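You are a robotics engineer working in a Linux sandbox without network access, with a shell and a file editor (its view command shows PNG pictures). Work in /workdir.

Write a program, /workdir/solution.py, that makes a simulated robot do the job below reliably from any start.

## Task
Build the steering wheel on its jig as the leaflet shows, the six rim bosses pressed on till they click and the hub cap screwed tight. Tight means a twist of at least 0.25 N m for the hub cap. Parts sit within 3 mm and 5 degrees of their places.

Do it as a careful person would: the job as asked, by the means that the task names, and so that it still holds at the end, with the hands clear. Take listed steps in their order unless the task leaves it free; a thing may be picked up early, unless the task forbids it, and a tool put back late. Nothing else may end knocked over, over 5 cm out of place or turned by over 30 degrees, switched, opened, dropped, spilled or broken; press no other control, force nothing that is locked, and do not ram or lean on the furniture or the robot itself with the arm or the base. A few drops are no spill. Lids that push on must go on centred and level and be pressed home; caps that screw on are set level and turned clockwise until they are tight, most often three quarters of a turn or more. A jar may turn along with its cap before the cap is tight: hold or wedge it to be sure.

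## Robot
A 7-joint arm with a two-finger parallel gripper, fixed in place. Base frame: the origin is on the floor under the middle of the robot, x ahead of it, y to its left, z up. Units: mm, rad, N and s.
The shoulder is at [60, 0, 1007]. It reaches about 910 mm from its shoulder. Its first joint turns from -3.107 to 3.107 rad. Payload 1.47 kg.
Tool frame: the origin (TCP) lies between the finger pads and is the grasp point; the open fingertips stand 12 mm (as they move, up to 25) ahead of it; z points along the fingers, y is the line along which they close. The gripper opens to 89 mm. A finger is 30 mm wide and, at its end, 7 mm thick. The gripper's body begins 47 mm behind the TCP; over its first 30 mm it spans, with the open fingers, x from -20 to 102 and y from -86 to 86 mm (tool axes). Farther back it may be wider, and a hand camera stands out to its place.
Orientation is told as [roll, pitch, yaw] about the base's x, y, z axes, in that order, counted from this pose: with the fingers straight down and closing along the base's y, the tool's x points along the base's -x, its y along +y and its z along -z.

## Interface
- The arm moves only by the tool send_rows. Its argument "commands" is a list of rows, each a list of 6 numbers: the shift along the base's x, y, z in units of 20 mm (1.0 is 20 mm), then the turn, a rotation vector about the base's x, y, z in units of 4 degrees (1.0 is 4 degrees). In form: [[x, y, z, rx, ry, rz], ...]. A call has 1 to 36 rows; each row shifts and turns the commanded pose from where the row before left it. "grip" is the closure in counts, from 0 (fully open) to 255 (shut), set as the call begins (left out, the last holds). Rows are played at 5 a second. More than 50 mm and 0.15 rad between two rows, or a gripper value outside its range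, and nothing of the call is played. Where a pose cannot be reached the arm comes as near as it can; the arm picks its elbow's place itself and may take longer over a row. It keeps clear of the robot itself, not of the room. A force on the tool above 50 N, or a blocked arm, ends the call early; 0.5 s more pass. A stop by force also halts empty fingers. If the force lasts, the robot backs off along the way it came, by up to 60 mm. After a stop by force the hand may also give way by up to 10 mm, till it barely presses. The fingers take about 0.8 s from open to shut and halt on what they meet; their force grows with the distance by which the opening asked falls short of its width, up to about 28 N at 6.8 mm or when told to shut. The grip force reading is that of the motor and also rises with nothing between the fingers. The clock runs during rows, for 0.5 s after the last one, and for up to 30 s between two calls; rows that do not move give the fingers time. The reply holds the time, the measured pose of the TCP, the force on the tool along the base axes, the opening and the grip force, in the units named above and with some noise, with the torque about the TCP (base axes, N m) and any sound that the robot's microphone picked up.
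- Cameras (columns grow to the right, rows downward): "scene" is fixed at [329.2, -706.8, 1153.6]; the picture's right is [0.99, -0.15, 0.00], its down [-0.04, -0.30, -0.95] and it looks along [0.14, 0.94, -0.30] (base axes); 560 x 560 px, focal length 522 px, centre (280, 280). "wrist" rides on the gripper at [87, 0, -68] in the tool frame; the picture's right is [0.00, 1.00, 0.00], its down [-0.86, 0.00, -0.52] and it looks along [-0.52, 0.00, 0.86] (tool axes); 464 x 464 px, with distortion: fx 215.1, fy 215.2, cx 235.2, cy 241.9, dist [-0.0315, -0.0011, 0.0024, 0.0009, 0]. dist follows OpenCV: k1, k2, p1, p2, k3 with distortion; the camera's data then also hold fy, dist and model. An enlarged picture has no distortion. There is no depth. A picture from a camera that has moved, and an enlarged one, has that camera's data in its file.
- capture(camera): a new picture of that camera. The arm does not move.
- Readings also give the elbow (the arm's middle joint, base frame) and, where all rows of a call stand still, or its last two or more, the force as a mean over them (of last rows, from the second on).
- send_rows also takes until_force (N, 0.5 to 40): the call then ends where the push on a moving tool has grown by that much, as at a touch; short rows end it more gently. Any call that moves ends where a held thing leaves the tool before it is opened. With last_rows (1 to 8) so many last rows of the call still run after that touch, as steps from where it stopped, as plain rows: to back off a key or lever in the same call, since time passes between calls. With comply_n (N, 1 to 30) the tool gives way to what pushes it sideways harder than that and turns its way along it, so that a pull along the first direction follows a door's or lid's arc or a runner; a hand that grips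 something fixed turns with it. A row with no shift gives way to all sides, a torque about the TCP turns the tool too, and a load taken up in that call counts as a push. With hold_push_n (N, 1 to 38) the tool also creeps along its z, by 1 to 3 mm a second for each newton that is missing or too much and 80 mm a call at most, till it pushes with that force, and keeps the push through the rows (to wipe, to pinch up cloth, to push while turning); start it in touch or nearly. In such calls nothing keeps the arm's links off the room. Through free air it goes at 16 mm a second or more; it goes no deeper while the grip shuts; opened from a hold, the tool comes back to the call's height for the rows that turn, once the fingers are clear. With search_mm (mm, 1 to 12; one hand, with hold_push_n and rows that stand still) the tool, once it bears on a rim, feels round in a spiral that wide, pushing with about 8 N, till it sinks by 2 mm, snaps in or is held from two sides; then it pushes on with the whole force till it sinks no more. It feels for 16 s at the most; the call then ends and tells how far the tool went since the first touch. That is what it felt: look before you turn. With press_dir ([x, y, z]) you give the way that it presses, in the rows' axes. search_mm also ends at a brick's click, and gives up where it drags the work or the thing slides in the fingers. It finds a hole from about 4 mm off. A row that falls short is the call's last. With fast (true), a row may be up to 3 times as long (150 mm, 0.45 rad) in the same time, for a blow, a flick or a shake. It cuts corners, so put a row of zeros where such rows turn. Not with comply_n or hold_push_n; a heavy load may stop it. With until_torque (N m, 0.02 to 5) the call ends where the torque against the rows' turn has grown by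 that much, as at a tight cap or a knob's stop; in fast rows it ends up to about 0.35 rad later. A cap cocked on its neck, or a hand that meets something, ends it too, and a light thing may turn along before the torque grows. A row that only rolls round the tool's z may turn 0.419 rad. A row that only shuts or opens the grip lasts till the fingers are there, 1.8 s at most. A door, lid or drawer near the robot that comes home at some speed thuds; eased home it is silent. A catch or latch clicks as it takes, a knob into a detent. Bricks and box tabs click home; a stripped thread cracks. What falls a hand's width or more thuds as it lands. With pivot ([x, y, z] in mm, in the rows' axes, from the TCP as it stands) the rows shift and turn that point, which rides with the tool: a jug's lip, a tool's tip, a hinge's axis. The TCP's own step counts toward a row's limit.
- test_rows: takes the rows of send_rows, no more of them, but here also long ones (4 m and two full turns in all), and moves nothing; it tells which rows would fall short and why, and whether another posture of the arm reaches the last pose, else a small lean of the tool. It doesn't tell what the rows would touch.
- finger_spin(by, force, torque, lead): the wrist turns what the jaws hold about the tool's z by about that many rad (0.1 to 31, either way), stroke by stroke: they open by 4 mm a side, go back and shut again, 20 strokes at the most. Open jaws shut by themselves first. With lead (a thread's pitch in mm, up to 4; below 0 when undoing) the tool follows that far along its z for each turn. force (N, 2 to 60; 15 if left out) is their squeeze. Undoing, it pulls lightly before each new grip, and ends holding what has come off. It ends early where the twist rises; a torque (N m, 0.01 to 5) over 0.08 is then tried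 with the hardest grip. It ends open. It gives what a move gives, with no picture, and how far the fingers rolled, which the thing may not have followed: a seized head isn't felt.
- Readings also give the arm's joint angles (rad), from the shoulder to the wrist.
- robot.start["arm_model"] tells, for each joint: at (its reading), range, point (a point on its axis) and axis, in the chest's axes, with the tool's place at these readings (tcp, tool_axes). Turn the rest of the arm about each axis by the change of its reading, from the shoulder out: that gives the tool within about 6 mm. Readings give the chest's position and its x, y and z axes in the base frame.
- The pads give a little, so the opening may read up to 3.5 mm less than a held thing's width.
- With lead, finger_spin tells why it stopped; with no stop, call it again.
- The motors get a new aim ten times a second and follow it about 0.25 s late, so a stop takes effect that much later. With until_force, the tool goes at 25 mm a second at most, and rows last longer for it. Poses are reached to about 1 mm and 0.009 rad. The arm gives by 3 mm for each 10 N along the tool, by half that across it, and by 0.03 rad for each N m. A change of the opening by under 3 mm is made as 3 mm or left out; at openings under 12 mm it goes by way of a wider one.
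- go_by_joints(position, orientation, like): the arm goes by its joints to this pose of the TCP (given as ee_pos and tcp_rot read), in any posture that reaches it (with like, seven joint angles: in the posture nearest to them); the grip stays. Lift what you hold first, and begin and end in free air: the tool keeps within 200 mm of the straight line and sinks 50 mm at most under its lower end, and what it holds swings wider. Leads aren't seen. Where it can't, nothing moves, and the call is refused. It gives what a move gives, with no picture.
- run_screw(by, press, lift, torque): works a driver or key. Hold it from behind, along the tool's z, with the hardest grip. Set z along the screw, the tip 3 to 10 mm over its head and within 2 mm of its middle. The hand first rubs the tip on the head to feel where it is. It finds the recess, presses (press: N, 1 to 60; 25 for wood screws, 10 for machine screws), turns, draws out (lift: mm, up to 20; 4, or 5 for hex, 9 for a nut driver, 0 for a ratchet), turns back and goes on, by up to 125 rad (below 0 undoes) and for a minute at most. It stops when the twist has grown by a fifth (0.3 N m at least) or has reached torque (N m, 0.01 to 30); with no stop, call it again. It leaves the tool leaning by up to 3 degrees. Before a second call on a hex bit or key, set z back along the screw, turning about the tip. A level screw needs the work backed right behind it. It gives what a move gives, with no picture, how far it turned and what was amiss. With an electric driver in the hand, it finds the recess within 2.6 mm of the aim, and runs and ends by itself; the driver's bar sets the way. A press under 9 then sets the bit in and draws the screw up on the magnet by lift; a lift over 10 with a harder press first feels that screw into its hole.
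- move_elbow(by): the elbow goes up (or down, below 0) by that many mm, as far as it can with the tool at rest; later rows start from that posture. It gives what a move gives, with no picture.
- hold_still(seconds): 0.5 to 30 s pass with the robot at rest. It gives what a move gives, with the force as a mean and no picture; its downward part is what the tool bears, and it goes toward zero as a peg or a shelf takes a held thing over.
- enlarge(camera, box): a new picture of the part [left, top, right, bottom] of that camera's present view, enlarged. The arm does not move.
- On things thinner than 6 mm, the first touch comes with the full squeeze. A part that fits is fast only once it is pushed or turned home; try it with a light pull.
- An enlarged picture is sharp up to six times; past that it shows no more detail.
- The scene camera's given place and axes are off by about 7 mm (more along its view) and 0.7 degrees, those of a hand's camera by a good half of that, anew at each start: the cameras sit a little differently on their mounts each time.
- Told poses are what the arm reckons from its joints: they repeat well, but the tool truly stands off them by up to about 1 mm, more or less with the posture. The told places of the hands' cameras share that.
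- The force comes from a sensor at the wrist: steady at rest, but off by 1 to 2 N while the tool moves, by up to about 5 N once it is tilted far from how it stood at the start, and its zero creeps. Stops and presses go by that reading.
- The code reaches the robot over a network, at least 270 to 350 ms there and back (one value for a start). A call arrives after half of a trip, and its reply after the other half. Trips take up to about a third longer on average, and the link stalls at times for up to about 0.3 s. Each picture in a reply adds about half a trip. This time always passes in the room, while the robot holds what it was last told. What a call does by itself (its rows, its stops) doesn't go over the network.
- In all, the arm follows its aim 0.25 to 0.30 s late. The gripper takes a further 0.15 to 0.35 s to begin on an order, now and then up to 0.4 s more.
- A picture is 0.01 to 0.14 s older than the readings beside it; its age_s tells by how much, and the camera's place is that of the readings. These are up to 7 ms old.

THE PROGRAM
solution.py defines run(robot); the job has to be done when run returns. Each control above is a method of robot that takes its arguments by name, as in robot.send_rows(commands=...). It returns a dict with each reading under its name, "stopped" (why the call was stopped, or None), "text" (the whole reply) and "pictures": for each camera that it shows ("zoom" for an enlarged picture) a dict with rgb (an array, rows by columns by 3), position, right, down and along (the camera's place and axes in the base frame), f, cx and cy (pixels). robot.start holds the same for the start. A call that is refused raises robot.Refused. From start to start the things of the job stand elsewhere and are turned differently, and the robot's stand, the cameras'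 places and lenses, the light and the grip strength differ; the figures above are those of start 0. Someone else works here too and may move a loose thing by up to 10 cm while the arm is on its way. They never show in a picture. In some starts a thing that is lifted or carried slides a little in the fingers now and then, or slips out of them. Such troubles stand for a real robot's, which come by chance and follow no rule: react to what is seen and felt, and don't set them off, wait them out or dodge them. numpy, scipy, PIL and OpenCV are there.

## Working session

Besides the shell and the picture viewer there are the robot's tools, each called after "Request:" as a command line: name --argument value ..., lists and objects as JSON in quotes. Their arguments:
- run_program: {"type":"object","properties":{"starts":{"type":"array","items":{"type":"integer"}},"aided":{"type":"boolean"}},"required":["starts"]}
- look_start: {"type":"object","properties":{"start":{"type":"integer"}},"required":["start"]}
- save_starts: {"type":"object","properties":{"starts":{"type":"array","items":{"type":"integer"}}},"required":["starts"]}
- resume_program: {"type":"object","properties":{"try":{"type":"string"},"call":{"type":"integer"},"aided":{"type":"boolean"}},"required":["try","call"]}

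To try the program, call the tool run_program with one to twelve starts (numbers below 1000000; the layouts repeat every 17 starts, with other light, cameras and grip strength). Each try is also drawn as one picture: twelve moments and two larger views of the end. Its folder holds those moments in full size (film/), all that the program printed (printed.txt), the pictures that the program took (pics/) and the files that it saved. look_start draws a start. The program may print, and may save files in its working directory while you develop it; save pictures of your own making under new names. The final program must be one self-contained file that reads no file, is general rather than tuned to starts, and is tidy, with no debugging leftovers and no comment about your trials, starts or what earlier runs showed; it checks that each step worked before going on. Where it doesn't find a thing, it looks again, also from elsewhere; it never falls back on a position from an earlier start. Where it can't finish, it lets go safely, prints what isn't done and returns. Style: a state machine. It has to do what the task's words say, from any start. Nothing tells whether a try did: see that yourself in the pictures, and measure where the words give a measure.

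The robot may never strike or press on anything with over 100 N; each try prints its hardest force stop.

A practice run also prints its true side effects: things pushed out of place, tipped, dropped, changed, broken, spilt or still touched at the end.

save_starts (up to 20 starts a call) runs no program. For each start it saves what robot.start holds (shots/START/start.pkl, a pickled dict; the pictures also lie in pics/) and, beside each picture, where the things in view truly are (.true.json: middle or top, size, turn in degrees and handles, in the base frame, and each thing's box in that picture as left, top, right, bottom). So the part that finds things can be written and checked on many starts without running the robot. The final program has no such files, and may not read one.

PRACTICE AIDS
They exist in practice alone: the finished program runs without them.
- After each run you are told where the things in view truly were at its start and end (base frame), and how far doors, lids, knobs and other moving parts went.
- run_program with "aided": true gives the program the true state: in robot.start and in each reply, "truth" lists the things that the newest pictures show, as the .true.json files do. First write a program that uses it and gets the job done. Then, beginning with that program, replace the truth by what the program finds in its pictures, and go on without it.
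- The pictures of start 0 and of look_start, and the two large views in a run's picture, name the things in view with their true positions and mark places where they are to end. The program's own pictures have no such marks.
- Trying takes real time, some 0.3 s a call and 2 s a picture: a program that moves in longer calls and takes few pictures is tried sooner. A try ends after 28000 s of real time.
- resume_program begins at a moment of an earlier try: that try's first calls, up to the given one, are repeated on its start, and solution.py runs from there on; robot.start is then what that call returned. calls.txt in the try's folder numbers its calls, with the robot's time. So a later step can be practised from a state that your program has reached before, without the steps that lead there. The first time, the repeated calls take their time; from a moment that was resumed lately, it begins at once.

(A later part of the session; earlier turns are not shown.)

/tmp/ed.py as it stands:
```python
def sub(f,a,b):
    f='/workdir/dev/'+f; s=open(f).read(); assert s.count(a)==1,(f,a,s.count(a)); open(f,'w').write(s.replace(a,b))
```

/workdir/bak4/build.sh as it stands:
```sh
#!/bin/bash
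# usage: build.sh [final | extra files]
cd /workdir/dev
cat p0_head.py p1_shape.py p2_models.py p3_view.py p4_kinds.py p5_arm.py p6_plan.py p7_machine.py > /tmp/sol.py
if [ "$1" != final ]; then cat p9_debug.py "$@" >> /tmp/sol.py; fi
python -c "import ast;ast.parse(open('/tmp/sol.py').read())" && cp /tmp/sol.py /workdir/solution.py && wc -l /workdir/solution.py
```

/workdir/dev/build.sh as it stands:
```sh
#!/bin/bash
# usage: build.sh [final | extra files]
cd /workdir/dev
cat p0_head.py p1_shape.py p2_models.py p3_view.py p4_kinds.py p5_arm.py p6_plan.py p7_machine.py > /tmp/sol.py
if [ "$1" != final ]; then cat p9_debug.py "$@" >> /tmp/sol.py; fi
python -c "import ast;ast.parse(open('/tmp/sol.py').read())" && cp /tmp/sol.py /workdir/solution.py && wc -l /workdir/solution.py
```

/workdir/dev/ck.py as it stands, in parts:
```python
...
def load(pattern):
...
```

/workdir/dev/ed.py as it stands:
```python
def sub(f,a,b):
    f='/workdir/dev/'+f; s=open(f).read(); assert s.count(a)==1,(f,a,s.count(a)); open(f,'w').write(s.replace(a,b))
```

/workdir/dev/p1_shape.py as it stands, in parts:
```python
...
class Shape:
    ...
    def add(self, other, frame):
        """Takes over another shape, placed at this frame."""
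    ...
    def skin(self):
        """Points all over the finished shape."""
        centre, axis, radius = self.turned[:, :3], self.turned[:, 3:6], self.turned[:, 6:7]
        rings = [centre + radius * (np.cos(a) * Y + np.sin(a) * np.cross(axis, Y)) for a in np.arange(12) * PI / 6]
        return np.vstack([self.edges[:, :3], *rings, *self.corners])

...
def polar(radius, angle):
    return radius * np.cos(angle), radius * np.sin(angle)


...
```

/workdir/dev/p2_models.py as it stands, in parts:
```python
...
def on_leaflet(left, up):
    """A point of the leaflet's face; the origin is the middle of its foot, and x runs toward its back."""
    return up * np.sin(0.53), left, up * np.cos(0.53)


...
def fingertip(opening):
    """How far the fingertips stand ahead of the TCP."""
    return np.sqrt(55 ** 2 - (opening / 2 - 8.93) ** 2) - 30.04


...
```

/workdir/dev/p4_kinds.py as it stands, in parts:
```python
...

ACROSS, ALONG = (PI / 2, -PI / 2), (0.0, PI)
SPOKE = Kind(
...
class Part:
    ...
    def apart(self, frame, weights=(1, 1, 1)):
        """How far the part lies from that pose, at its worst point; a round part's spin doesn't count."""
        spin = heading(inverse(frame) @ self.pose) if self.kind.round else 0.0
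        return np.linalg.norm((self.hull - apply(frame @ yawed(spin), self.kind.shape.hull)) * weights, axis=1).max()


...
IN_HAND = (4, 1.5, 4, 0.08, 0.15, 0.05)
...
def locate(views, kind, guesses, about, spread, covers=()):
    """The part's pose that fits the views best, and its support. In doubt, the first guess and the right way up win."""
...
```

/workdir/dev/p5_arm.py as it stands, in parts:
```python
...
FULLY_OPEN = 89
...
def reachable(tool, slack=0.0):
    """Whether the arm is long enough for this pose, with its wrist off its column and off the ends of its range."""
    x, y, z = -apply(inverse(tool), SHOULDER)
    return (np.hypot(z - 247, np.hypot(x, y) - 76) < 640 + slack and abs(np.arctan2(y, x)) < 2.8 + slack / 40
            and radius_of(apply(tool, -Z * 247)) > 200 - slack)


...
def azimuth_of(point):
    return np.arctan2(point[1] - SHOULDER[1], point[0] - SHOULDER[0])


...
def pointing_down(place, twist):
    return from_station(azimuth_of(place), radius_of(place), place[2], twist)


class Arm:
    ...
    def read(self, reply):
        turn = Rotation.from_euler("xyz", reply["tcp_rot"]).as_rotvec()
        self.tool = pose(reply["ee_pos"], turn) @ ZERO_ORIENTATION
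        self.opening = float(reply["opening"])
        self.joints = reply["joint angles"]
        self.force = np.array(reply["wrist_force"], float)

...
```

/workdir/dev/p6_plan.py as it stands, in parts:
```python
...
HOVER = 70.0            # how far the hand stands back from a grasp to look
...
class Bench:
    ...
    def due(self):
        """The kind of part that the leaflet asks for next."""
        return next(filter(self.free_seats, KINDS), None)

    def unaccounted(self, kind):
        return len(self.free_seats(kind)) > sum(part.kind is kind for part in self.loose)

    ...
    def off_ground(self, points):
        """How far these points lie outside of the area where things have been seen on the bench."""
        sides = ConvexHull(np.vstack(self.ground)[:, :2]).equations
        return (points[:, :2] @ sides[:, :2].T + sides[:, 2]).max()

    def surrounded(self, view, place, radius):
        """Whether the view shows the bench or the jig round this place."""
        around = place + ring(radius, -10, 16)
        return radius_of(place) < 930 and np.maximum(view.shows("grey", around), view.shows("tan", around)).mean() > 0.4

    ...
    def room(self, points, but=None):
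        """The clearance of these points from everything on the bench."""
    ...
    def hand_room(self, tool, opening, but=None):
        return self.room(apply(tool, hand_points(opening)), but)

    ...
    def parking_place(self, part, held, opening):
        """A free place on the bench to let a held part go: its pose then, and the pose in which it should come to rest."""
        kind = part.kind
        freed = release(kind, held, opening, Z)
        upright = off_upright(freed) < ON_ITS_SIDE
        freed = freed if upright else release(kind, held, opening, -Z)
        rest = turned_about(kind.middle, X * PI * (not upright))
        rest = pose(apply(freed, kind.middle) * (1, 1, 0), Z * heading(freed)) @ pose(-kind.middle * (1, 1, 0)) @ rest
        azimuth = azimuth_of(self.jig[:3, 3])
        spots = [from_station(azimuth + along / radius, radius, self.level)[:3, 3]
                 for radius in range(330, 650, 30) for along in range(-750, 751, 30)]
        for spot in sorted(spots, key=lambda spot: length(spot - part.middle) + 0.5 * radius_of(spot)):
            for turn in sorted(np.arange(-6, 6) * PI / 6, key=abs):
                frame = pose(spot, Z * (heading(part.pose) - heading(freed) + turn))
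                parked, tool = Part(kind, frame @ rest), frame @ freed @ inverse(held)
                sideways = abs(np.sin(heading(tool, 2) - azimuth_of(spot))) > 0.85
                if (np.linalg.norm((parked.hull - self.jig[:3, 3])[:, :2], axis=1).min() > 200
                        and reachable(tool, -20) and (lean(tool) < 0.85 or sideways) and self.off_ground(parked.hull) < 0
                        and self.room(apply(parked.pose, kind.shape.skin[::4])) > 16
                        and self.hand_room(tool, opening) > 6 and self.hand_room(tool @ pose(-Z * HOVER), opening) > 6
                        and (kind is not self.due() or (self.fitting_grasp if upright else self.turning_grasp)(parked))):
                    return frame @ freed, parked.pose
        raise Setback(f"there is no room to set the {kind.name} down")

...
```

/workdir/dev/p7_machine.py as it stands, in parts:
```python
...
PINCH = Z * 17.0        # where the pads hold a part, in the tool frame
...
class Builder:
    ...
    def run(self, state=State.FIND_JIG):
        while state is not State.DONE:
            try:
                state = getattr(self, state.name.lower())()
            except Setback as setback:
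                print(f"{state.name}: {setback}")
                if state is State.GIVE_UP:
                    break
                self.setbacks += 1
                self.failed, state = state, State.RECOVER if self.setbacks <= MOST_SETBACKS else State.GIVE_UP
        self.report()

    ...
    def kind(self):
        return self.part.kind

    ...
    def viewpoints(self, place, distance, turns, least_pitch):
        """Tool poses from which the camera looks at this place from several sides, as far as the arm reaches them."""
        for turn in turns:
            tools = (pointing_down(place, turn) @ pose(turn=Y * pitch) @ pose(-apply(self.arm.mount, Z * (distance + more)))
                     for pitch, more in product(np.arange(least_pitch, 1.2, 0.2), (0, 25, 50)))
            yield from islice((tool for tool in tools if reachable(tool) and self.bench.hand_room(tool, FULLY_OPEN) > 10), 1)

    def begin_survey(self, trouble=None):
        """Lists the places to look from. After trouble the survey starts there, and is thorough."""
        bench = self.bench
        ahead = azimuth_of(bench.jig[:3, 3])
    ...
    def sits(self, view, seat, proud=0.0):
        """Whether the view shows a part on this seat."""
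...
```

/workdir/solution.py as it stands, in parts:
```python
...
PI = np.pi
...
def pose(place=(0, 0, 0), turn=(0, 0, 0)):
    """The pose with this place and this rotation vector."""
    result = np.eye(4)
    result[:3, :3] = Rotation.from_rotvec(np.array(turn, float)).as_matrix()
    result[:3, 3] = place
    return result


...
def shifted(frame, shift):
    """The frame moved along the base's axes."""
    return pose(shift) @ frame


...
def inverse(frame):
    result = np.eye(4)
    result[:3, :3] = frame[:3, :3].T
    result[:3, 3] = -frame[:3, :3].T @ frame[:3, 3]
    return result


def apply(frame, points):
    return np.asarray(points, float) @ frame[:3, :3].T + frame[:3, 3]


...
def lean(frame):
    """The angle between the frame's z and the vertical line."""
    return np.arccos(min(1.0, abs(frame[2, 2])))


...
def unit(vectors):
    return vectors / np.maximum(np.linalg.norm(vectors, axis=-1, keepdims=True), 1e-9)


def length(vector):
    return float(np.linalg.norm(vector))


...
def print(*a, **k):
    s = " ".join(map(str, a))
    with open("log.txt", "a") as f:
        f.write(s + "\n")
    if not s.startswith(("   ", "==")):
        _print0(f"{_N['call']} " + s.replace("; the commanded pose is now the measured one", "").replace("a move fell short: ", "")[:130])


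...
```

Request:
resume_program --try "044_start121" --call 61

```text
start 121: the program ran to its end; ended at 326 s after 137 calls; force stops 0; side effects: none; picture: runs/045_start121/film.png
truly, at the start (base frame, mm): wheel spoke middle [581.0, 521.0, 753.0], turned 18.0 degrees; wheel spoke middle [360.0, 355.0, 753.0], turned -167.0 degrees; wheel spoke middle [341.0, 529.0, 753.0], turned 124.0 degrees; wheel spoke middle [562.0, 220.0, 753.0], turned -154.0 degrees; wheel spoke middle [545.0, 325.0, 753.0], turned 178.0 degrees; wheel spoke middle [624.0, 427.0, 753.0], turned 178.0 degrees; rim segment middle [340.0, -177.0, 750.0], turned -174.0 degrees; rim segment middle [326.0, -509.0, 750.0], turned 17.0 degrees; rim segment middle [621.0, -139.0, 750.0], turned 112.0 degrees; rim segment middle [614.0, -229.0, 750.0], turned -98.0 degrees; rim segment middle [675.0, -445.0, 750.0], turned 164.0 degrees; rim segment middle [465.0, -419.0, 750.0], turned -153.0 degrees; rim boss middle [336.0, -294.0, 746.0], turned 29.0 degrees; rim boss middle [284.0, -205.0, 746.0], turned 11.0 degrees; rim boss middle [637.0, -350.0, 746.0], turned -33.0 degrees; rim boss middle [462.0, -279.0, 746.0], turned -108.0 degrees
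truly, at the end (base frame, mm): wheel spoke middle [440.0, -95.0, 771.0], turned -90.0 degrees; wheel spoke middle [523.0, -47.0, 771.0], turned -30.0 degrees; wheel spoke middle [523.0, 48.0, 771.0], turned 30.0 degrees; wheel spoke middle [358.0, -48.0, 771.0], turned -150.0 degrees; wheel spoke middle [357.0, 48.0, 771.0], turned 150.0 degrees; wheel spoke middle [440.0, 96.0, 771.0], turned 90.0 degrees; rim segment middle [340.0, -177.0, 750.0], turned -174.0 degrees; rim segment middle [326.0, -509.0, 750.0], turned 17.0 degrees; rim segment middle [621.0, -139.0, 750.0], turned 112.0 degrees; rim segment middle [614.0, -229.0, 750.0], turned -98.0 degrees; rim segment middle [675.0, -445.0, 750.0], turned 164.0 degrees; rim segment middle [465.0, -419.0, 750.0], turned -153.0 degrees; rim boss middle [336.0, -294.0, 746.0], turned 29.0 degrees; rim boss middle [284.0, -205.0, 746.0], turned 11.0 degrees; rim boss middle [637.0, -350.0, 746.0], turned -33.0 degrees; rim boss middle [462.0, -279.0, 746.0], turned -108.0 degrees
155 INSERT: the spoke has slid in the hand
176 PARK: stopped in row 7: the held thing left the tool
198 spoke: done
198 rim segment: NOT DONE, 6 of 6 not fitted
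198 rim boss: NOT DONE, 6 of 6 not fitted
198 hub cap: NOT DONE, 1 of 1 not fitted
```

```bash
cd /workdir/runs/045_start121; grep -v "^   fit\|^   #" log.txt | cut -c1-200 | head -90
```

```text
== recover real 63 
== survey real 64 
== seek real 75 
== seek real 77 
== survey real 77 
== survey real 83 
== choose real 83 
== look real 83 spoke at [561.31 219.66 753.27] r547 fetch False lean 0 twist 0.04 open 32 site [68.5 -0.   3. ]
== grip real 87 
== carry real 94 
== insert real 99 seat 1 twist 0.63
   gap 0.4
== check real 111 
== choose real 113 
== look real 113 spoke at [341.52 529.08 753.27] r599 fetch False lean 0 twist 1.13 open 32 site [68.5  0.   3. ]
== grip real 117 
== carry real 125 
== insert real 130 seat 4 twist 0.44
   gap 0.4
== check real 141 
== choose real 144 
== look real 144 spoke at [544.57 325.87 753.27] r584 fetch False lean 0 twist -0.59 open 32 site [68.5 -0.   3. ]
== grip real 147 
== carry real 154 
== insert real 159 seat 0 twist -0.63
   gap 0.2
== check real 170 
== choose real 172 
== look real 173 spoke at [359.32 353.89 753.27] r463 fetch False lean 0 twist 2.52 open 32 site [68.5 -0.   3. ]
== grip real 179 
== carry real 187 
== insert real 196 seat 3 twist -0.45
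   gap 0.4
== check real 208 
== choose real 210 
== look real 210 spoke at [623.14 427.86 753.27] r707 fetch False lean 5 twist -0.66 open 32 site [67.88 -0.    3.03]
== grip real 214 
== carry real 221 
== insert real 225 seat 5 twist -1.75
INSERT: the spoke has slid in the hand
== recover real 226 
== carry real 228 
== insert real 230 seat 5 twist -1.74
   gap -0.4
== check real 243 
== choose real 245 
== look real 245 spoke at [679.09 541.76 753.27] r823 fetch True lean 13 twist -0.48 open 35 site [37.55  0.4   6.12]
== grip real 249 
== carry real 257 
== park real 258 
PARK: a move fell short: stopped in row 7: the held thing left the tool; the commanded pose is now the measured one
== recover real 261 
== survey real 262 
== survey real 270 
== choose real 270 
== look real 270 spoke at [586.07 479.4  753.27] r712 fetch False lean 0 twist -0.69 open 32 site [68.5  0.   3. ]
== grip real 273 
== carry real 280 
== insert real 286 seat 2 twist -1.39
   gap -0.1
== check real 301 
spoke: done
rim segment: NOT DONE, 6 of 6 not fitted
rim boss: NOT DONE, 6 of 6 not fitted
hub cap: NOT DONE, 1 of 1 not fitted
```

```bash
cd /workdir/dev; cat p1_shape.py p2_models.py; awk 'length > 120 {print FILENAME": "FNR": "length}' p[0-7]*.py
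```

```text
# ---------------------------------------------------------------- models

class Shape:
    """A rigid thing: points along its edges, its turned surfaces, and convex solids that fill it."""

    PLANES = 16

    def __init__(self, step=2.0):
        self.step = step
        self.edges = np.zeros((0, 6))
        self.turned = np.zeros((0, 8))
        self.planes = np.zeros((0, self.PLANES, 4))
        self.spheres = np.zeros((0, 4))
        self.corners = []

    def count(self, distance):
        return max(1, int(round(distance / self.step)))

    def line(self, *points):
        for start, end in zip(np.array(points[:-1], float), np.array(points[1:], float)):
            n = self.count(length(end - start))
            along = start + np.outer((np.arange(n) + 0.5) / n, end - start)
            self.edges = np.vstack([self.edges, np.c_[along, np.tile(unit(end - start), (n, 1))]])

    def arc(self, centre, radius, start=0.0, end=2 * PI):
        n = max(self.count(radius * (end - start)), int(2.5 * (end - start)))
        angle = start + (np.arange(n) + 0.5) / n * (end - start)
        outward = np.c_[np.cos(angle), np.sin(angle), np.zeros(n)]
        self.edges = np.vstack([self.edges, np.c_[centre + radius * outward, np.cross(Z, outward)]])

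    def solid(self, corners):
        corners = np.array(corners, float)
        planes = ConvexHull(corners).equations
        planes = planes[np.unique(np.round(planes, 3) + 0.0, axis=0, return_index=True)[1]]
        middle = corners.mean(0)
        self.planes = np.vstack([self.planes, np.resize(planes, (1, self.PLANES, 4))])
        self.spheres = np.vstack([self.spheres, [*middle, np.linalg.norm(corners - middle, axis=1).max()]])
        self.corners.append(corners)

    def prism(self, outline, bottom, top, edges=True):
        self.solid([(x, y, z) for x, y in outline for z in (bottom, top)])
        if edges:
            for z in (bottom, top):
                self.line(*[(x, y, z) for x, y in [*outline, outline[0]]])
            for x, y in outline:
                self.line((x, y, bottom), (x, y, top))

    def box(self, xs, ys, zs, edges=True):
        self.prism([(xs[0], ys[0]), (xs[1], ys[0]), (xs[1], ys[1]), (xs[0], ys[1])], *zs, edges)

    def lathe(self, origin, axis, profile, edges=True):
        """A turned body; the profile lists (distance along the axis, radius)."""
        angle = np.arange(14) * 2 * PI / 14
        circle = np.outer(np.cos(angle), Y) + np.outer(np.sin(angle), np.cross(axis, Y))
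        for (t0, r0), (t1, r1) in zip(profile[:-1], profile[1:]):
            self.solid(np.vstack([origin + axis * t0 + circle * r0, origin + axis * t1 + circle * r1]))
            if edges:
                n = self.count(t1 - t0)
                part = (np.arange(n) + 0.5) / n
                rows = np.c_[origin + np.outer(t0 + part * (t1 - t0), axis), np.tile(axis, (n, 1)),
                             r0 + part * (r1 - r0), np.full(n, (r1 - r0) / (t1 - t0))]
                self.turned = np.vstack([self.turned, rows])

    def peg(self, place, radius, bottom, top):
        """An upright pin with a tapered tip."""
        origin = np.array([*place, 0.0])
        self.lathe(origin, Z, [(bottom, radius), (top - 1.8, radius), (top, 1.8)])
        self.arc(origin + Z * bottom, radius)
        self.arc(origin + Z * top, 1.8)

    def add(self, other, frame):
        """Takes over another shape, placed at this frame."""
        rotation = frame[:3, :3].T
        edges, turned = other.edges.copy(), other.turned.copy()
        planes, spheres = other.planes.copy(), other.spheres.copy()
        for rows in (edges, turned):
            rows[:, :3], rows[:, 3:6] = apply(frame, rows[:, :3]), rows[:, 3:6] @ rotation
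        planes[..., :3] = planes[..., :3] @ rotation
        planes[..., 3] -= planes[..., :3] @ frame[:3, 3]
        spheres[:, :3] = apply(frame, spheres[:, :3])
        self.edges, self.turned = np.vstack([self.edges, edges]), np.vstack([self.turned, turned])
        self.planes, self.spheres = np.vstack([self.planes, planes]), np.vstack([self.spheres, spheres])
        self.corners += [apply(frame, corners) for corners in other.corners]

    def outline(self, eye):
        """Edge points and their directions as seen from the eye, and which of them exist from there."""
        centre, axis, radius, slope = self.turned[:, :3], self.turned[:, 3:6], self.turned[:, 6:7], self.turned[:, 7:]
        height = ((eye - centre) * axis).sum(1, keepdims=True)
        across = eye - centre - height * axis
        cos = (radius + slope * height) / np.maximum(np.linalg.norm(across, axis=1, keepdims=True), 1e-6)
        sin = np.sqrt(np.clip(1 - cos ** 2, 0, 1))
        points, tangents = [self.edges[:, :3]], [self.edges[:, 3:]]
        for side in (1, -1):
            outward = cos * unit(across) + side * sin * np.cross(axis, unit(across))
            points.append(centre + radius * outward)
            tangents.append(unit(axis + slope * outward))
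        exists = np.r_[np.ones(len(self.edges), bool), np.tile(abs(cos[:, 0]) < 0.95, 2)]
        return np.vstack(points), np.vstack(tangents), exists

    def hides(self, points, eye, grow):
        """Which points have this shape, grown by so many mm, between them and the eye."""
        rays = eye - points
        offset = self.spheres[None, :, :3] - points[:, None]
        along = np.maximum(np.einsum("nsk,nk->ns", offset, unit(rays)), 0)
        point, solid = np.nonzero((offset ** 2).sum(2) - along ** 2 < (self.spheres[:, 3] + 2 * max(grow, 0)) ** 2)
        planes = self.planes[solid]
        outside = np.einsum("mpk,mk->mp", planes[..., :3], points[point]) + planes[..., 3] - grow
        rate = np.einsum("mpk,mk->mp", planes[..., :3], rays[point])
        cross = -outside / np.where(abs(rate) < 1e-9, 1e-9, rate)
        enter = np.where(rate <= -1e-9, cross, 0).max(1, initial=0)
        leave = np.where(rate > -1e-9, cross, 1).min(1, initial=1)
        hidden = np.zeros(len(points), bool)
        hidden[point[enter < leave]] = True
        return hidden

    def clearances(self, points, enough=30.0):
        """How far, at least, each of the points lies outside the shape."""
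        apart = np.linalg.norm(points[:, None] - self.spheres[:, :3], axis=2) - self.spheres[:, 3]
        point, solid = np.nonzero(apart < enough)
        planes = self.planes[solid]
        outside = np.einsum("mpk,mk->mp", planes[..., :3], points[point]) + planes[..., 3]
        apart[point, solid] = np.maximum(outside.max(1), apart[point, solid])
        return apart.min(1, initial=enough)

    @cached_property
    def skin(self):
        """Points all over the finished shape."""
        centre, axis, radius = self.turned[:, :3], self.turned[:, 3:6], self.turned[:, 6:7]
        rings = [centre + radius * (np.cos(a) * Y + np.sin(a) * np.cross(axis, Y)) for a in np.arange(12) * PI / 6]
        return np.vstack([self.edges[:, :3], *rings, *self.corners])

    @cached_property
    def hull(self):
        corners = np.vstack(self.corners)
        return corners[ConvexHull(corners).vertices]


def polar(radius, angle):
    return radius * np.cos(angle), radius * np.sin(angle)


def ring(radius, height, count, start=0.0):
    return [(*polar(radius, start + 2 * PI * k / count), height) for k in range(count)]




def spoke_shape():
    """x runs from the wheel's centre along the spoke; z is 0 under it."""
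    shape = Shape()
    shape.box((19.9, 47.4), (-9, 9), (0.3, 19.7))
    shape.arc((33, 0, 20), 4.1)
    shape.arc((33, 0, 0), 4.1)
    shape.box((94, 121.7), (-7, 7), (7.8, 19.5))
    for side in (1, -1):
        ends = []
        for radius in (94.2, 121.9):
            angles = sorted(side * np.arcsin(y / radius) for y in (7, 24.9))
            shape.arc(Z * 0.3, radius, *angles)
            shape.arc(Z * 7.8, radius, *angles)
            ends.append((np.sqrt(radius ** 2 - 24.9 ** 2), side * 24.9))
        shape.line((*ends[0], 0.3), (*ends[1], 0.3), (*ends[1], 7.8), (*ends[0], 7.8), (*ends[0], 0.3))
        shape.prism([(94.2, 0), (121.9, 0), ends[1], ends[0]], 0, 7.8, edges=False)
        shape.peg((106.9, side * 16.45), 2.95, 7.8, 18.1)
    shape.peg((108, 0), 3, 20, 26)
    axis = Z * 10.1
    shape.lathe(axis, X, [(48, 7), (51, 8), (54, 5.9)], edges=False)
    shape.lathe(axis, X, [(54, 5.9), (58, 7.4), (62, 8), (66, 8.2), (72, 7.85), (78, 7), (85, 5.6)])
    shape.lathe(axis, X, [(85, 5.6), (88, 7), (94, 6)], edges=False)
    shape.lathe(axis, X, [(122, 5.8), (136, 5.7), (143, 7.4), (150, 8.7), (158, 9.1), (164, 8.3), (169, 5.8), (172, 2.5)])
    return shape


def segment_shape():
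    """The origin is the wheel's centre, and x runs through the segment's middle."""
    shape = Shape()

    def half_angles(gap, inset=0):
        return {radius: SIXTH / 2 - np.arcsin((gap + inset) / radius) for radius in (94 + inset, 122 - inset)}

    upper, lower = half_angles(7.6), half_angles(25.9)
    for halves, z in ((half_angles(7.6, 1), 20), (upper, 19), (upper, 9), (lower, 1.2)):
        for radius, half in halves.items():
            shape.arc(Z * z, radius, -half, half)
        for side in (1, -1):
            shape.line(*[(*polar(radius, side * half), z) for radius, half in halves.items()])
    cuts = np.linspace(-1, 1, 7)
    for halves, bottom, top in ((upper, 8.5, 19.5), (lower, 0.5, 8.5)):
        for pair in zip(cuts[:-1], cuts[1:]):
            corners = [polar(radius, cut * half) for radius, half in halves.items() for cut in pair]
            shape.prism(corners, bottom, top, edges=False)
        for corner in [polar(radius, side * half) for radius, half in halves.items() for side in (1, -1)]:
            shape.line((*corner, bottom + 0.5), (*corner, top - 0.5))
    for side in (1, -1):
        shape.arc((*polar(108, side * 0.3713), 20), 4.55)
        shape.arc((*polar(108, side * 0.3713), 19), 3.6)
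    return shape


def boss_shape():
    shape = Shape(step=1.5)
    shape.lathe(Z * 0, Z, [(0, 13.5), (7.8, 13.5), (10.3, 11.5), (12, 4)])
    for z, radius in ((0, 4.0), (0, 13.5), (7.8, 13.5), (10.3, 11.5)):
        shape.arc(Z * z, radius)
    return shape


def cap_shape():
    shape = Shape()
    shape.lathe(Z * 0, Z, [(0, 46.3), (2.15, 46.3)], edges=False)
    shape.arc(Z * 0, 46.3)
    shape.arc(Z * 2.15, 45.8)
    shape.prism([polar(18, k * SIXTH) for k in range(6)], 3.7, 15.1)
    shape.line(*[(*polar(16.8, k * SIXTH), 16.15) for k in range(7)])
    shape.arc(Z * 16.15, 13.9)
    shape.lathe(Z * 0, Z, [(17, 13.9), (20, 12.6), (23, 9.5), (25.7, 4)])
    return shape


def hub_shape():
    """The hub as it sits on the jig, with its slots, its pegs and its thread."""
    shape, sector = Shape(step=3.0), Shape(step=2.5)
    shape.lathe(Z * 0, Z, [(PLATE_TOP, 47.1), (17.6, 47.1)], edges=False)
    shape.arc(Z * PLATE_TOP, 47.1)
    shape.prism([polar(20.1, (k + 0.5) * SIXTH) for k in range(6)], 17.6, 30.9, edges=False)
    shape.lathe(Z * 0, Z, [(30.9, 15), (37.5, 15)])
    shape.arc(Z * 37.5, 15)
    shape.lathe(Z * 0, Z, [(37.5, 5.8), (49.9, 5.8), (50.9, 4.9)])
    shape.arc(Z * 50.9, 4.9)
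    sector.line((43.55, -10.5, 30.9), (17.4, -10.5, 30.9), (17.4, 10.5, 30.9), (43.55, 10.5, 30.9))
    slot = np.arcsin(10.5 / 44.8)
    sector.arc(Z * 30.9, 44.8, slot, SIXTH - slot)
    wedge = [polar(21, SIXTH / 2)] + [polar(44.8, angle) for angle in (slot, SIXTH / 2, SIXTH - slot)]
    sector.prism(wedge, 17.6, 30.9, edges=False)
    sector.peg((33, 0), 2.9, 17.6, 28.9)
    for k in range(6):
        shape.add(sector, yawed(k * SIXTH))
    return shape


def jig_shape():
    """The plate with its pads, its posts and the hub; the origin is on the bench, and x runs along a spoke's seat."""
    shape, sector = Shape(step=3.0), Shape(step=2.5)
    shape.lathe(Z * 0, Z, [(0, 141), (PLATE_TOP, 141)], edges=False)
    shape.arc(Z * PLATE_TOP, 141)
    shape.add(HUB, np.eye(4))
    sector.box((98, 118.1), (-18.1, 18.1), (PLATE_TOP, 17.6))
    for side in (1, -1):
        sector.box((126.7, 135.6), (side * 6.8, side * 15), (PLATE_TOP, 27.9))
        sector.box((127.7, 134.6), (side * 7.8, side * 14), (PLATE_TOP, 30.4), edges=False)
    sector.arc((*polar(72.05, SIXTH / 2), PLATE_TOP + 0.2), 3.7)
    for k in range(6):
        shape.add(sector, yawed(k * SIXTH))
    return shape


def on_leaflet(left, up):
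    """A point of the leaflet's face; the origin is the middle of its foot, and x runs toward its back."""
    return up * np.sin(0.53), left, up * np.cos(0.53)


def leaflet_shape():
    """The leaning leaflet with the room behind it, where its stand is."""
    shape = Shape(step=8.0)
    face = [on_leaflet(left, up) for left, up in ((216, 0), (216, 305), (-216, 305), (-216, 0))]
    shape.line(*face, face[0])
    shape.solid(face + [(200, left, 0) for left in (216, -216)])
    return shape


def fingertip(opening):
    """How far the fingertips stand ahead of the TCP."""
    return np.sqrt(55 ** 2 - (opening / 2 - 8.93) ** 2) - 30.04


@lru_cache(maxsize=None)
def hand_shape(opening):
    """The gripper in the tool frame, for an opening in whole mm."""
    shape, tip, half = Shape(step=6.0), fingertip(opening), opening / 2
    for side in (1, -1):
        shape.box((-15, 15), (side * half, side * (half + 6.5)), (tip - 38, tip))
        shape.box((-7.8, 7.8), (side * (half + 6.5), side * (half + 13)), (tip - 38, tip - 7))
    shape.step = 25.0
    for side in (1, -1):
        knuckle = [(x, side * y) for x, y in ((-15, half), (15, half), (19, half + 34), (-19, half + 34))]
        shape.prism(knuckle, tip - 56, tip - 38)
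        shape.box((-20, 20), (side * half, side * (half + 42)), (-77, tip - 56))
    shape.box((-38, 38), (-62, 62), (-190, -62))
    return shape


@lru_cache(maxsize=None)
def hand_points(opening):
    """Points on the gripper, its camera, the box on its back and the wrist."""
    fittings = Shape(step=20.0)
    fittings.box((55, 104), (-30, 30), (-105, -47))
    fittings.box((-80, -38), (-30, 30), (-175, -115))
    fittings.step = 60.0
    fittings.box((-50, 50), (-50, 50), (-310, -190))
    return np.vstack([hand_shape(opening).skin, fittings.skin])


HUB = hub_shape()
JIG, LEAFLET = jig_shape(), leaflet_shape()
p2_models.py: 25: 122
p3_view.py: 235: 123
p4_kinds.py: 7: 123
p4_kinds.py: 19: 122
p4_kinds.py: 69: 121
p4_kinds.py: 72: 123
p4_kinds.py: 162: 127
p5_arm.py: 131: 123
p6_plan.py: 128: 124
p6_plan.py: 136: 128
p6_plan.py: 150: 126
p6_plan.py: 164: 121
p6_plan.py: 207: 122
p6_plan.py: 209: 128
p6_plan.py: 235: 121
p6_plan.py: 325: 124
p6_plan.py: 350: 129
p6_plan.py: 374: 123
p6_plan.py: 390: 121
p6_plan.py: 393: 121
p7_machine.py: 30: 122
p7_machine.py: 100: 124
p7_machine.py: 102: 125
p7_machine.py: 132: 126
p7_machine.py: 178: 122
p7_machine.py: 267: 121
p7_machine.py: 299: 122
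p7_machine.py: 528: 130
```

```bash
cd /workdir; cp -r dev bak5; cd dev; awk 'length > 120 {print FILENAME": "FNR": "$0}' p[0-7]*.py; for f in p[0-7]*.py; do echo "$f: first: $(head -2 $f | tr '\n' '|' | cut -c1-40) last: $(tail -c 30 $f | tr '\n' '|')"; done; python -m pyflakes --version; python -m pycodestyle --version
```

```text
p2_models.py: 25:     shape.lathe(axis, X, [(122, 5.8), (136, 5.7), (143, 7.4), (150, 8.7), (158, 9.1), (164, 8.3), (169, 5.8), (172, 2.5)])
p3_view.py: 235:     ("brass", 0.4, [on_leaflet(left + step, up) for left, up in ((27, 70), (156, 62), (-123, 60)) for step in (0, 9, -9)]),
p4_kinds.py: 7:     """Where a part is gripped: the pads touch it up to 'rise' over this point, and the fingertips go 'depth' past that."""
p4_kinds.py: 19:     """A kind of part. It is held by its first site to be fitted, goes 'entry' deep onto its seat and then stands 'proud'.
p4_kinds.py: 69:     Pattern([("wood", 1.0, [(108, 0, 12)] + [(*polar(r, a), 12) for r in (100, 116) for a in (-0.4, -0.2, 0, 0.2, 0.4)]),
p4_kinds.py: 72:     [Site((*polar(107.4, a), 10), (a, a + PI), 29.2, 6.0, 12.0, cost=4 * abs(a)) for a in (0.0, 0.18, -0.18, 0.34, -0.34)],
p4_kinds.py: 162:     return [frame for count, frame in enumerate(frames) if all(Part(kind, frame).apart(other) > 3 for other in frames[:count])]
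p5_arm.py: 131:         """From a touch on, pushes ever harder and gives way to the sides, till it is done or the force is at its limit."""
p6_plan.py: 128:         """Whether a part that seems to be there is in full view, and neither a known thing nor a drawing on the leaflet."""
p6_plan.py: 136:         return self.surrounded(view, part.middle, part.kind.size + 12) and self.unaccounted(part.kind) and self.room(middle) > 6
p6_plan.py: 150:         _, _, sizes, centres = cv2.connectedComponentsWithStats(cv2.morphologyEx(patches, cv2.MORPH_CLOSE, np.ones((15, 15))))
p6_plan.py: 164:             credible = (shown > 0.05 or kind is CAP) and self.is_new(Part(kind, frame))     # the cap mirrors all colours
p6_plan.py: 207:         contact, tip, floor = apply(part.pose, site.point) + Z * site.rise, fingertip(site.width), self.level + site.floor
p6_plan.py: 209:         y = unit(np.cross(z, part.pose[:3, :3] @ (Z * np.sign(np.cos(angle)) if on_edge else (*polar(1.0, angle + PI / 2), 0))))
p6_plan.py: 235:         steps = [(grasp.tool @ pose(-Z * back), grasp.opening) for back in (0, 12, 25, 45)] + [(grasp.hover, FULLY_OPEN)]
p6_plan.py: 325:         """Where the closed fingertips bear on a boss, and their shift, that slides or tips it to where it has more room."""
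p6_plan.py: 350:         for height, point in product((3, 11), sorted((apply(part.pose, site.point) for site in part.kind.sites), key=radius_of)):
p6_plan.py: 374:         """A free place on the bench to let a held part go: its pose then, and the pose in which it should come to rest."""
p6_plan.py: 390:                         and reachable(tool, -20) and (lean(tool) < 0.85 or sideways) and self.off_ground(parked.hull) < 0
p6_plan.py: 393:                         and (kind is not self.due() or (self.fitting_grasp if upright else self.turning_grasp)(parked))):
p7_machine.py: 30: STATIONS = ([(turn, 450, 310, 0.4) for turn in (0, 0.45, 0.9, -0.45, -0.9)]     # turn from the jig, radius, height, pitch
p7_machine.py: 100:             tools = (pointing_down(place, turn) @ pose(turn=Y * pitch) @ pose(-apply(self.arm.mount, Z * (distance + more)))
p7_machine.py: 102:             yield from islice((tool for tool in tools if reachable(tool) and self.bench.hand_room(tool, FULLY_OPEN) > 10), 1)
p7_machine.py: 132:         """Brings the closed fingertips over this pose at the part; gives it set right by a new look, if that is by little."""
p7_machine.py: 178:         frame, support = locate([view], self.kind, [view.tool @ held for held in holds], view.tool @ pose(PINCH), IN_HAND)
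p7_machine.py: 267:         bench.jig, arm.correction = shifted(bench.jig, higher), inverse(views[0].told) @ shifted(views[0].camera, higher)
p7_machine.py: 299:         if (not bench.unaccounted(kind) or any(length(part.middle - place) < 0.6 * part.kind.size for part in bench.loose)
p7_machine.py: 528:                 doubtful = [seat for seat in doubtful if not self.sits(self.arm.look(padded(bench.on_seat(seat).hull, 25)), seat)]
p0_head.py: first: """Builds the ship's steering wheel on i last: y for way in (X, -X, Y, -Y)])|
p1_shape.py: first: # -------------------------------------- last: ght) for k in range(count)]|||
p2_models.py: first: || last:  jig_shape(), leaflet_shape()|
p3_view.py: first: # -------------------------------------- last: arange(0, 360, 2)), cell=3.0)|
p4_kinds.py: first: || last: for other in frames[:count])]|
p5_arm.py: first: || last: ool, 1.5)|        return view|
p6_plan.py: first: || last:        return best[1] + [end]|
p7_machine.py: first: || last: ot):|    Builder(robot).run()|
python3.13: No module named pyflakes
python3.13: No module named pycodestyle
```

```bash
cd /workdir/dev; cat > /tmp/ed2.py <<'E'
from ed import sub
sub('p2_models.py', '''(150, 8.7), (158, 9.1), (164, 8.3), (169, 5.8), (172, 2.5)])''', '''(150, 8.7), (158, 9.1), (164, 8.3), (169, 5.8),
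                          (172, 2.5)])''')
sub('p3_view.py', '''    ("brass", 0.4, [on_leaflet(left + step, up) for left, up in ((27, 70), (156, 62), (-123, 60)) for step in (0, 9, -9)]),''',
'''    ("brass", 0.4, [on_leaflet(left + step, up) for left, up in ((27, 70), (156, 62), (-123, 60))
                    for step in (0, 9, -9)]),''')
sub('p4_kinds.py', '''"""Where a part is gripped: the pads touch it up to 'rise' over this point, and the fingertips go 'depth' past that."""''',
 '''"""Where a part is gripped: the pads touch it up to 'rise' over this point; the tips go 'depth' past that."""''')
sub('p4_kinds.py', '''    """A kind of part. It is held by its first site to be fitted, goes 'entry' deep onto its seat and then stands 'proud'.

    'doubts' are''', '''    """A kind of part.

    It is held by its first site to be fitted, goes 'entry' deep onto its seat and then stands 'proud'.
    'doubts' are''')
sub('p4_kinds.py', '''[(108, 0, 12)] + [(*polar(r, a), 12) for r in (100, 116) for a in (-0.4, -0.2, 0, 0.2, 0.4)]),''',
 '''[(108, 0, 12)]
              + [(*polar(r, a), 12) for r in (100, 116) for a in (-0.4, -0.2, 0, 0.2, 0.4)]),''')
sub('p4_kinds.py', '''cost=4 * abs(a)) for a in (0.0, 0.18, -0.18, 0.34, -0.34)],''', '''cost=4 * abs(a))
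     for a in (0.0, 0.18, -0.18, 0.34, -0.34)],''')
sub('p4_kinds.py', '''enumerate(frames) if all(Part(kind, frame).apart(other) > 3 for other in frames[:count])]''',
 '''enumerate(frames)
            if all(Part(kind, frame).apart(other) > 3 for other in frames[:count])]''')
sub('p5_arm.py', '''pushes ever harder and gives way to the sides, till it is done or the force is at its limit."""''',
 '''pushes ever harder and gives way to the sides, till it is done or at the limit."""''')
sub('p6_plan.py', '''"""Whether a part that seems to be there is in full view, and neither a known thing nor a drawing on the leaflet."""''',
 '''"""Whether what seems a part is in full view, and neither a known thing nor a drawing on the leaflet."""''')
sub('p6_plan.py', '''        return self.surrounded(view, part.middle, part.kind.size + 12) and self.unaccounted(part.kind) and self.room(middle) > 6''',
 '''        return (self.surrounded(view, part.middle, part.kind.size + 12) and self.unaccounted(part.kind)
                and self.room(middle) > 6)''')
sub('p6_plan.py', '''        _, _, sizes, centres = cv2.connectedComponentsWithStats(cv2.morphologyEx(patches, cv2.MORPH_CLOSE, np.ones((15, 15))))''',
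 '''        patches = cv2.morphologyEx(patches, cv2.MORPH_CLOSE, np.ones((15, 15)))
        _, _, sizes, centres = cv2.connectedComponentsWithStats(patches)''')
sub('p6_plan.py', '''Part(kind, frame))     # the cap mirrors all colours''', '''Part(kind, frame))   # the cap mirrors all colours''')
sub('p6_plan.py', '''        contact, tip, floor = apply(part.pose, site.point) + Z * site.rise, fingertip(site.width), self.level + site.floor
        on_edge = part.kind.round and lean(part.pose) > 1.0
        y = unit(np.cross(z, part.pose[:3, :3] @ (Z * np.sign(np.cos(angle)) if on_edge else (*polar(1.0, angle + PI / 2), 0))))
''', '''        contact = apply(part.pose, site.point) + Z * site.rise
        tip, floor = fingertip(site.width), self.level + site.floor
        on_edge = part.kind.round and lean(part.pose) > 1.0
        along_pads = Z * np.sign(np.cos(angle)) if on_edge else (*polar(1.0, angle + PI / 2), 0)
        y = unit(np.cross(z, part.pose[:3, :3] @ along_pads))
''')
sub('p6_plan.py', '''for back in (0, 12, 25, 45)] + [(grasp.hover, FULLY_OPEN)]
''', '''for back in (0, 12, 25, 45)]
        steps.append((grasp.hover, FULLY_OPEN))
''')
sub('p6_plan.py', '''"""Where the closed fingertips bear on a boss, and their shift, that slides or tips it to where it has more room."""''',
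 '''"""Where the closed fingertips bear on a boss, and their shift, that slides or tips it to more room."""''')
sub('p6_plan.py', '''        for height, point in product((3, 11), sorted((apply(part.pose, site.point) for site in part.kind.sites), key=radius_of)):
''', '''        points = sorted((apply(part.pose, site.point) for site in part.kind.sites), key=radius_of)
        for height, point in product((3, 11), points):
''')
sub('p6_plan.py', '''its pose then, and the pose in which it should come to rest."""''', '''its pose then, and the one in which it should rest."""''')
sub('p6_plan.py', '''        azimuth = azimuth_of(self.jig[:3, 3])
        spots =''', '''        azimuth, next_grasp = azimuth_of(self.jig[:3, 3]), self.fitting_grasp if upright else self.turning_grasp
        spots =''')
sub('p6_plan.py', '''                if (np.linalg.norm((parked.hull - self.jig[:3, 3])[:, :2], axis=1).min() > 200
                        and reachable(tool, -20) and (lean(tool) < 0.85 or sideways) and self.off_ground(parked.hull) < 0
                        and self.room(apply(parked.pose, kind.shape.skin[::4])) > 16
                        and self.hand_room(tool, opening) > 6 and self.hand_room(tool @ pose(-Z * HOVER), opening) > 6
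                        and (kind is not self.due() or (self.fitting_grasp if upright else self.turning_grasp)(parked))):
''', '''                if (np.linalg.norm((parked.hull - self.jig[:3, 3])[:, :2], axis=1).min() > 200
                        and reachable(tool, -20) and (lean(tool) < 0.85 or sideways)
                        and self.off_ground(parked.hull) < 0
                        and self.room(apply(parked.pose, kind.shape.skin[::4])) > 16
                        and all(self.hand_room(tool @ pose(-Z * back), opening) > 6 for back in (0, HOVER))
                        and (kind is not self.due() or next_grasp(parked))):
''')
sub('p7_machine.py', '''STATIONS = ([(turn, 450, 310, 0.4) for turn in (0, 0.45, 0.9, -0.45, -0.9)]     # turn from the jig, radius, height, pitch
''', '''# Where to look over the bench from: the turn from the jig, radius, height and pitch.
STATIONS = ([(turn, 450, 310, 0.4) for turn in (0, 0.45, 0.9, -0.45, -0.9)]
''')
sub('p7_machine.py', '''        for turn in turns:
            tools = (pointing_down(place, turn) @ pose(turn=Y * pitch) @ pose(-apply(self.arm.mount, Z * (distance + more)))
                     for pitch, more in product(np.arange(least_pitch, 1.2, 0.2), (0, 25, 50)))
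            yield from islice((tool for tool in tools if reachable(tool) and self.bench.hand_room(tool, FULLY_OPEN) > 10), 1)
''', '''        for turn in turns:
            for pitch, more in product(np.arange(least_pitch, 1.2, 0.2), (0, 25, 50)):
                sighted = apply(self.arm.mount, Z * (distance + more))
                tool = pointing_down(place, turn) @ pose(turn=Y * pitch) @ pose(-sighted)
                if reachable(tool) and self.bench.hand_room(tool, FULLY_OPEN) > 10:
                    yield tool
                    break
''')
sub('p7_machine.py', '''"""Brings the closed fingertips over this pose at the part; gives it set right by a new look, if that is by little."""''',
 '''"""Brings the closed fingertips over this pose; gives it set right by a new look, unless the part has moved."""''')
sub('p7_machine.py', '''        frame, support = locate([view], self.kind, [view.tool @ held for held in holds], view.tool @ pose(PINCH), IN_HAND)
''', '''        guesses = [view.tool @ held for held in holds]
        frame, support = locate([view], self.kind, guesses, view.tool @ pose(PINCH), IN_HAND)
''')
sub('p7_machine.py', '''        bench.jig, arm.correction = shifted(bench.jig, higher), inverse(views[0].told) @ shifted(views[0].camera, higher)
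''', '''        bench.jig = shifted(bench.jig, higher)
        arm.correction = inverse(views[0].told) @ shifted(views[0].camera, higher)
''')
sub('p7_machine.py', '''        if (not bench.unaccounted(kind) or any(length(''', '''        if (not bench.unaccounted(kind)
                or any(length(''')
sub('p7_machine.py', '''                doubtful = [seat for seat in doubtful if not self.sits(''', '''                doubtful = [seat for seat in doubtful
                            if not self.sits(''')
sub('p7_machine.py', '''            except Setback as setback:
                print(f"{state.name}: {setback}")''', '''            except (Setback, ValueError) as setback:
                print(f"{state.name}: {setback}")''')
for f in ('p1_shape.py', 'p3_view.py'):
    s = open(f).read(); open(f, 'w').write('\n\n' + s.rstrip('\n') + '\n')
E
PYTHONPATH=. python /tmp/ed2.py; ./build.sh final; awk 'length > 120 {print FILENAME": "FNR": "$0}' ../solution.py
python - <<'E'
import ast, re
src = open('/workdir/solution.py').read()
t = ast.parse(src)
names = set()
for n in ast.walk(t):
    if isinstance(n, (ast.FunctionDef, ast.ClassDef)): names.add(n.name)
    if isinstance(n, ast.Name) and isinstance(n.ctx, ast.Store): names.add(n.id)
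    if isinstance(n, ast.Attribute) and isinstance(n.ctx, ast.Store): names.add(n.attr)
    if isinstance(n, ast.alias): names.add(n.asname or n.name)
    if isinstance(n, ast.arg): names.add(n.arg)
print([n for n in names if len(re.findall(r'\b' + re.escape(n) + r'\b', src)) < 2])
for f in ast.walk(t):
    if isinstance(f, ast.FunctionDef):
        st = {n.id for n in ast.walk(f) if isinstance(n, ast.Name) and isinstance(n.ctx, ast.Store)} | {a.arg for a in f.args.args}
        ld = {n.id for n in ast.walk(f) if isinstance(n, ast.Name) and isinstance(n.ctx, ast.Load)}
        u = st - ld - {'_', 'self'}
        if u: print(f.name, u)
print(re.findall(r'\n\n\n\n', src))
E
```

```text
1985 /workdir/solution.py
['choose', 'calibrate', 'drag', 'park', 'check', 'give_up', 'inspect', 'recover', 'seek', 'ALONG', 'carry', 'nudge', 'find_jig', 'press', 'tighten']
[]
```

```bash
cd /workdir/dev; python - <<'E'
from ed import sub
sub('p4_kinds.py', 'ACROSS, ALONG = (PI / 2, -PI / 2), (0.0, PI)', 'ACROSS = (PI / 2, -PI / 2)')
import pickle, glob
for f in sorted(glob.glob('/workdir/shots/*/start.pkl')):
    d = pickle.load(open(f, 'rb')); print(f.split('/')[-2], d['chest position'], d['ee_pos'], d['arm_model']['joints'][1]['point'] if 'joints' in d['arm_model'] else '')
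E
./build.sh
```

```text
0 [0.0, 0.1, 1007.0] [404.6, -49.1, 1105.4] 
1 [-0.1, -0.0, 1007.2] [476.2, -54.2, 1040.4] 
10 [-0.1, -0.0, 1007.0] [425.3, 178.6, 1102.5] 
11 [-0.1, 0.1, 1007.0] [418.3, 198.3, 1033.1] 
12 [0.1, -0.0, 1007.1] [396.3, 358.1, 1078.1] 
13 [0.0, 0.1, 1006.9] [305.8, -279.8, 1021.7] 
14 [-0.2, 0.2, 1006.9] [435.8, -156.2, 1024.7] 
15 [-0.0, -0.0, 1006.9] [395.7, 182.1, 1009.3] 
16 [-0.1, -0.0, 1007.0] [381.8, 89.9, 1075.5] 
2 [0.1, -0.0, 1006.9] [453.5, 19.6, 1016.8] 
3 [-0.0, -0.0, 1007.0] [468.9, 126.3, 1003.4] 
4 [0.1, -0.2, 1007.0] [250.7, 279.0, 999.0] 
5 [-0.0, -0.2, 1007.0] [202.0, 438.8, 1012.4] 
6 [-0.0, 0.1, 1007.0] [313.4, -282.6, 1037.5] 
7 [-0.0, 0.1, 1007.1] [283.0, -442.4, 1055.0] 
8 [0.1, 0.0, 1006.9] [272.3, 437.5, 1104.6] 
9 [-0.0, 0.1, 1007.1] [430.6, -100.5, 1059.3] 
2173 /workdir/solution.py
```

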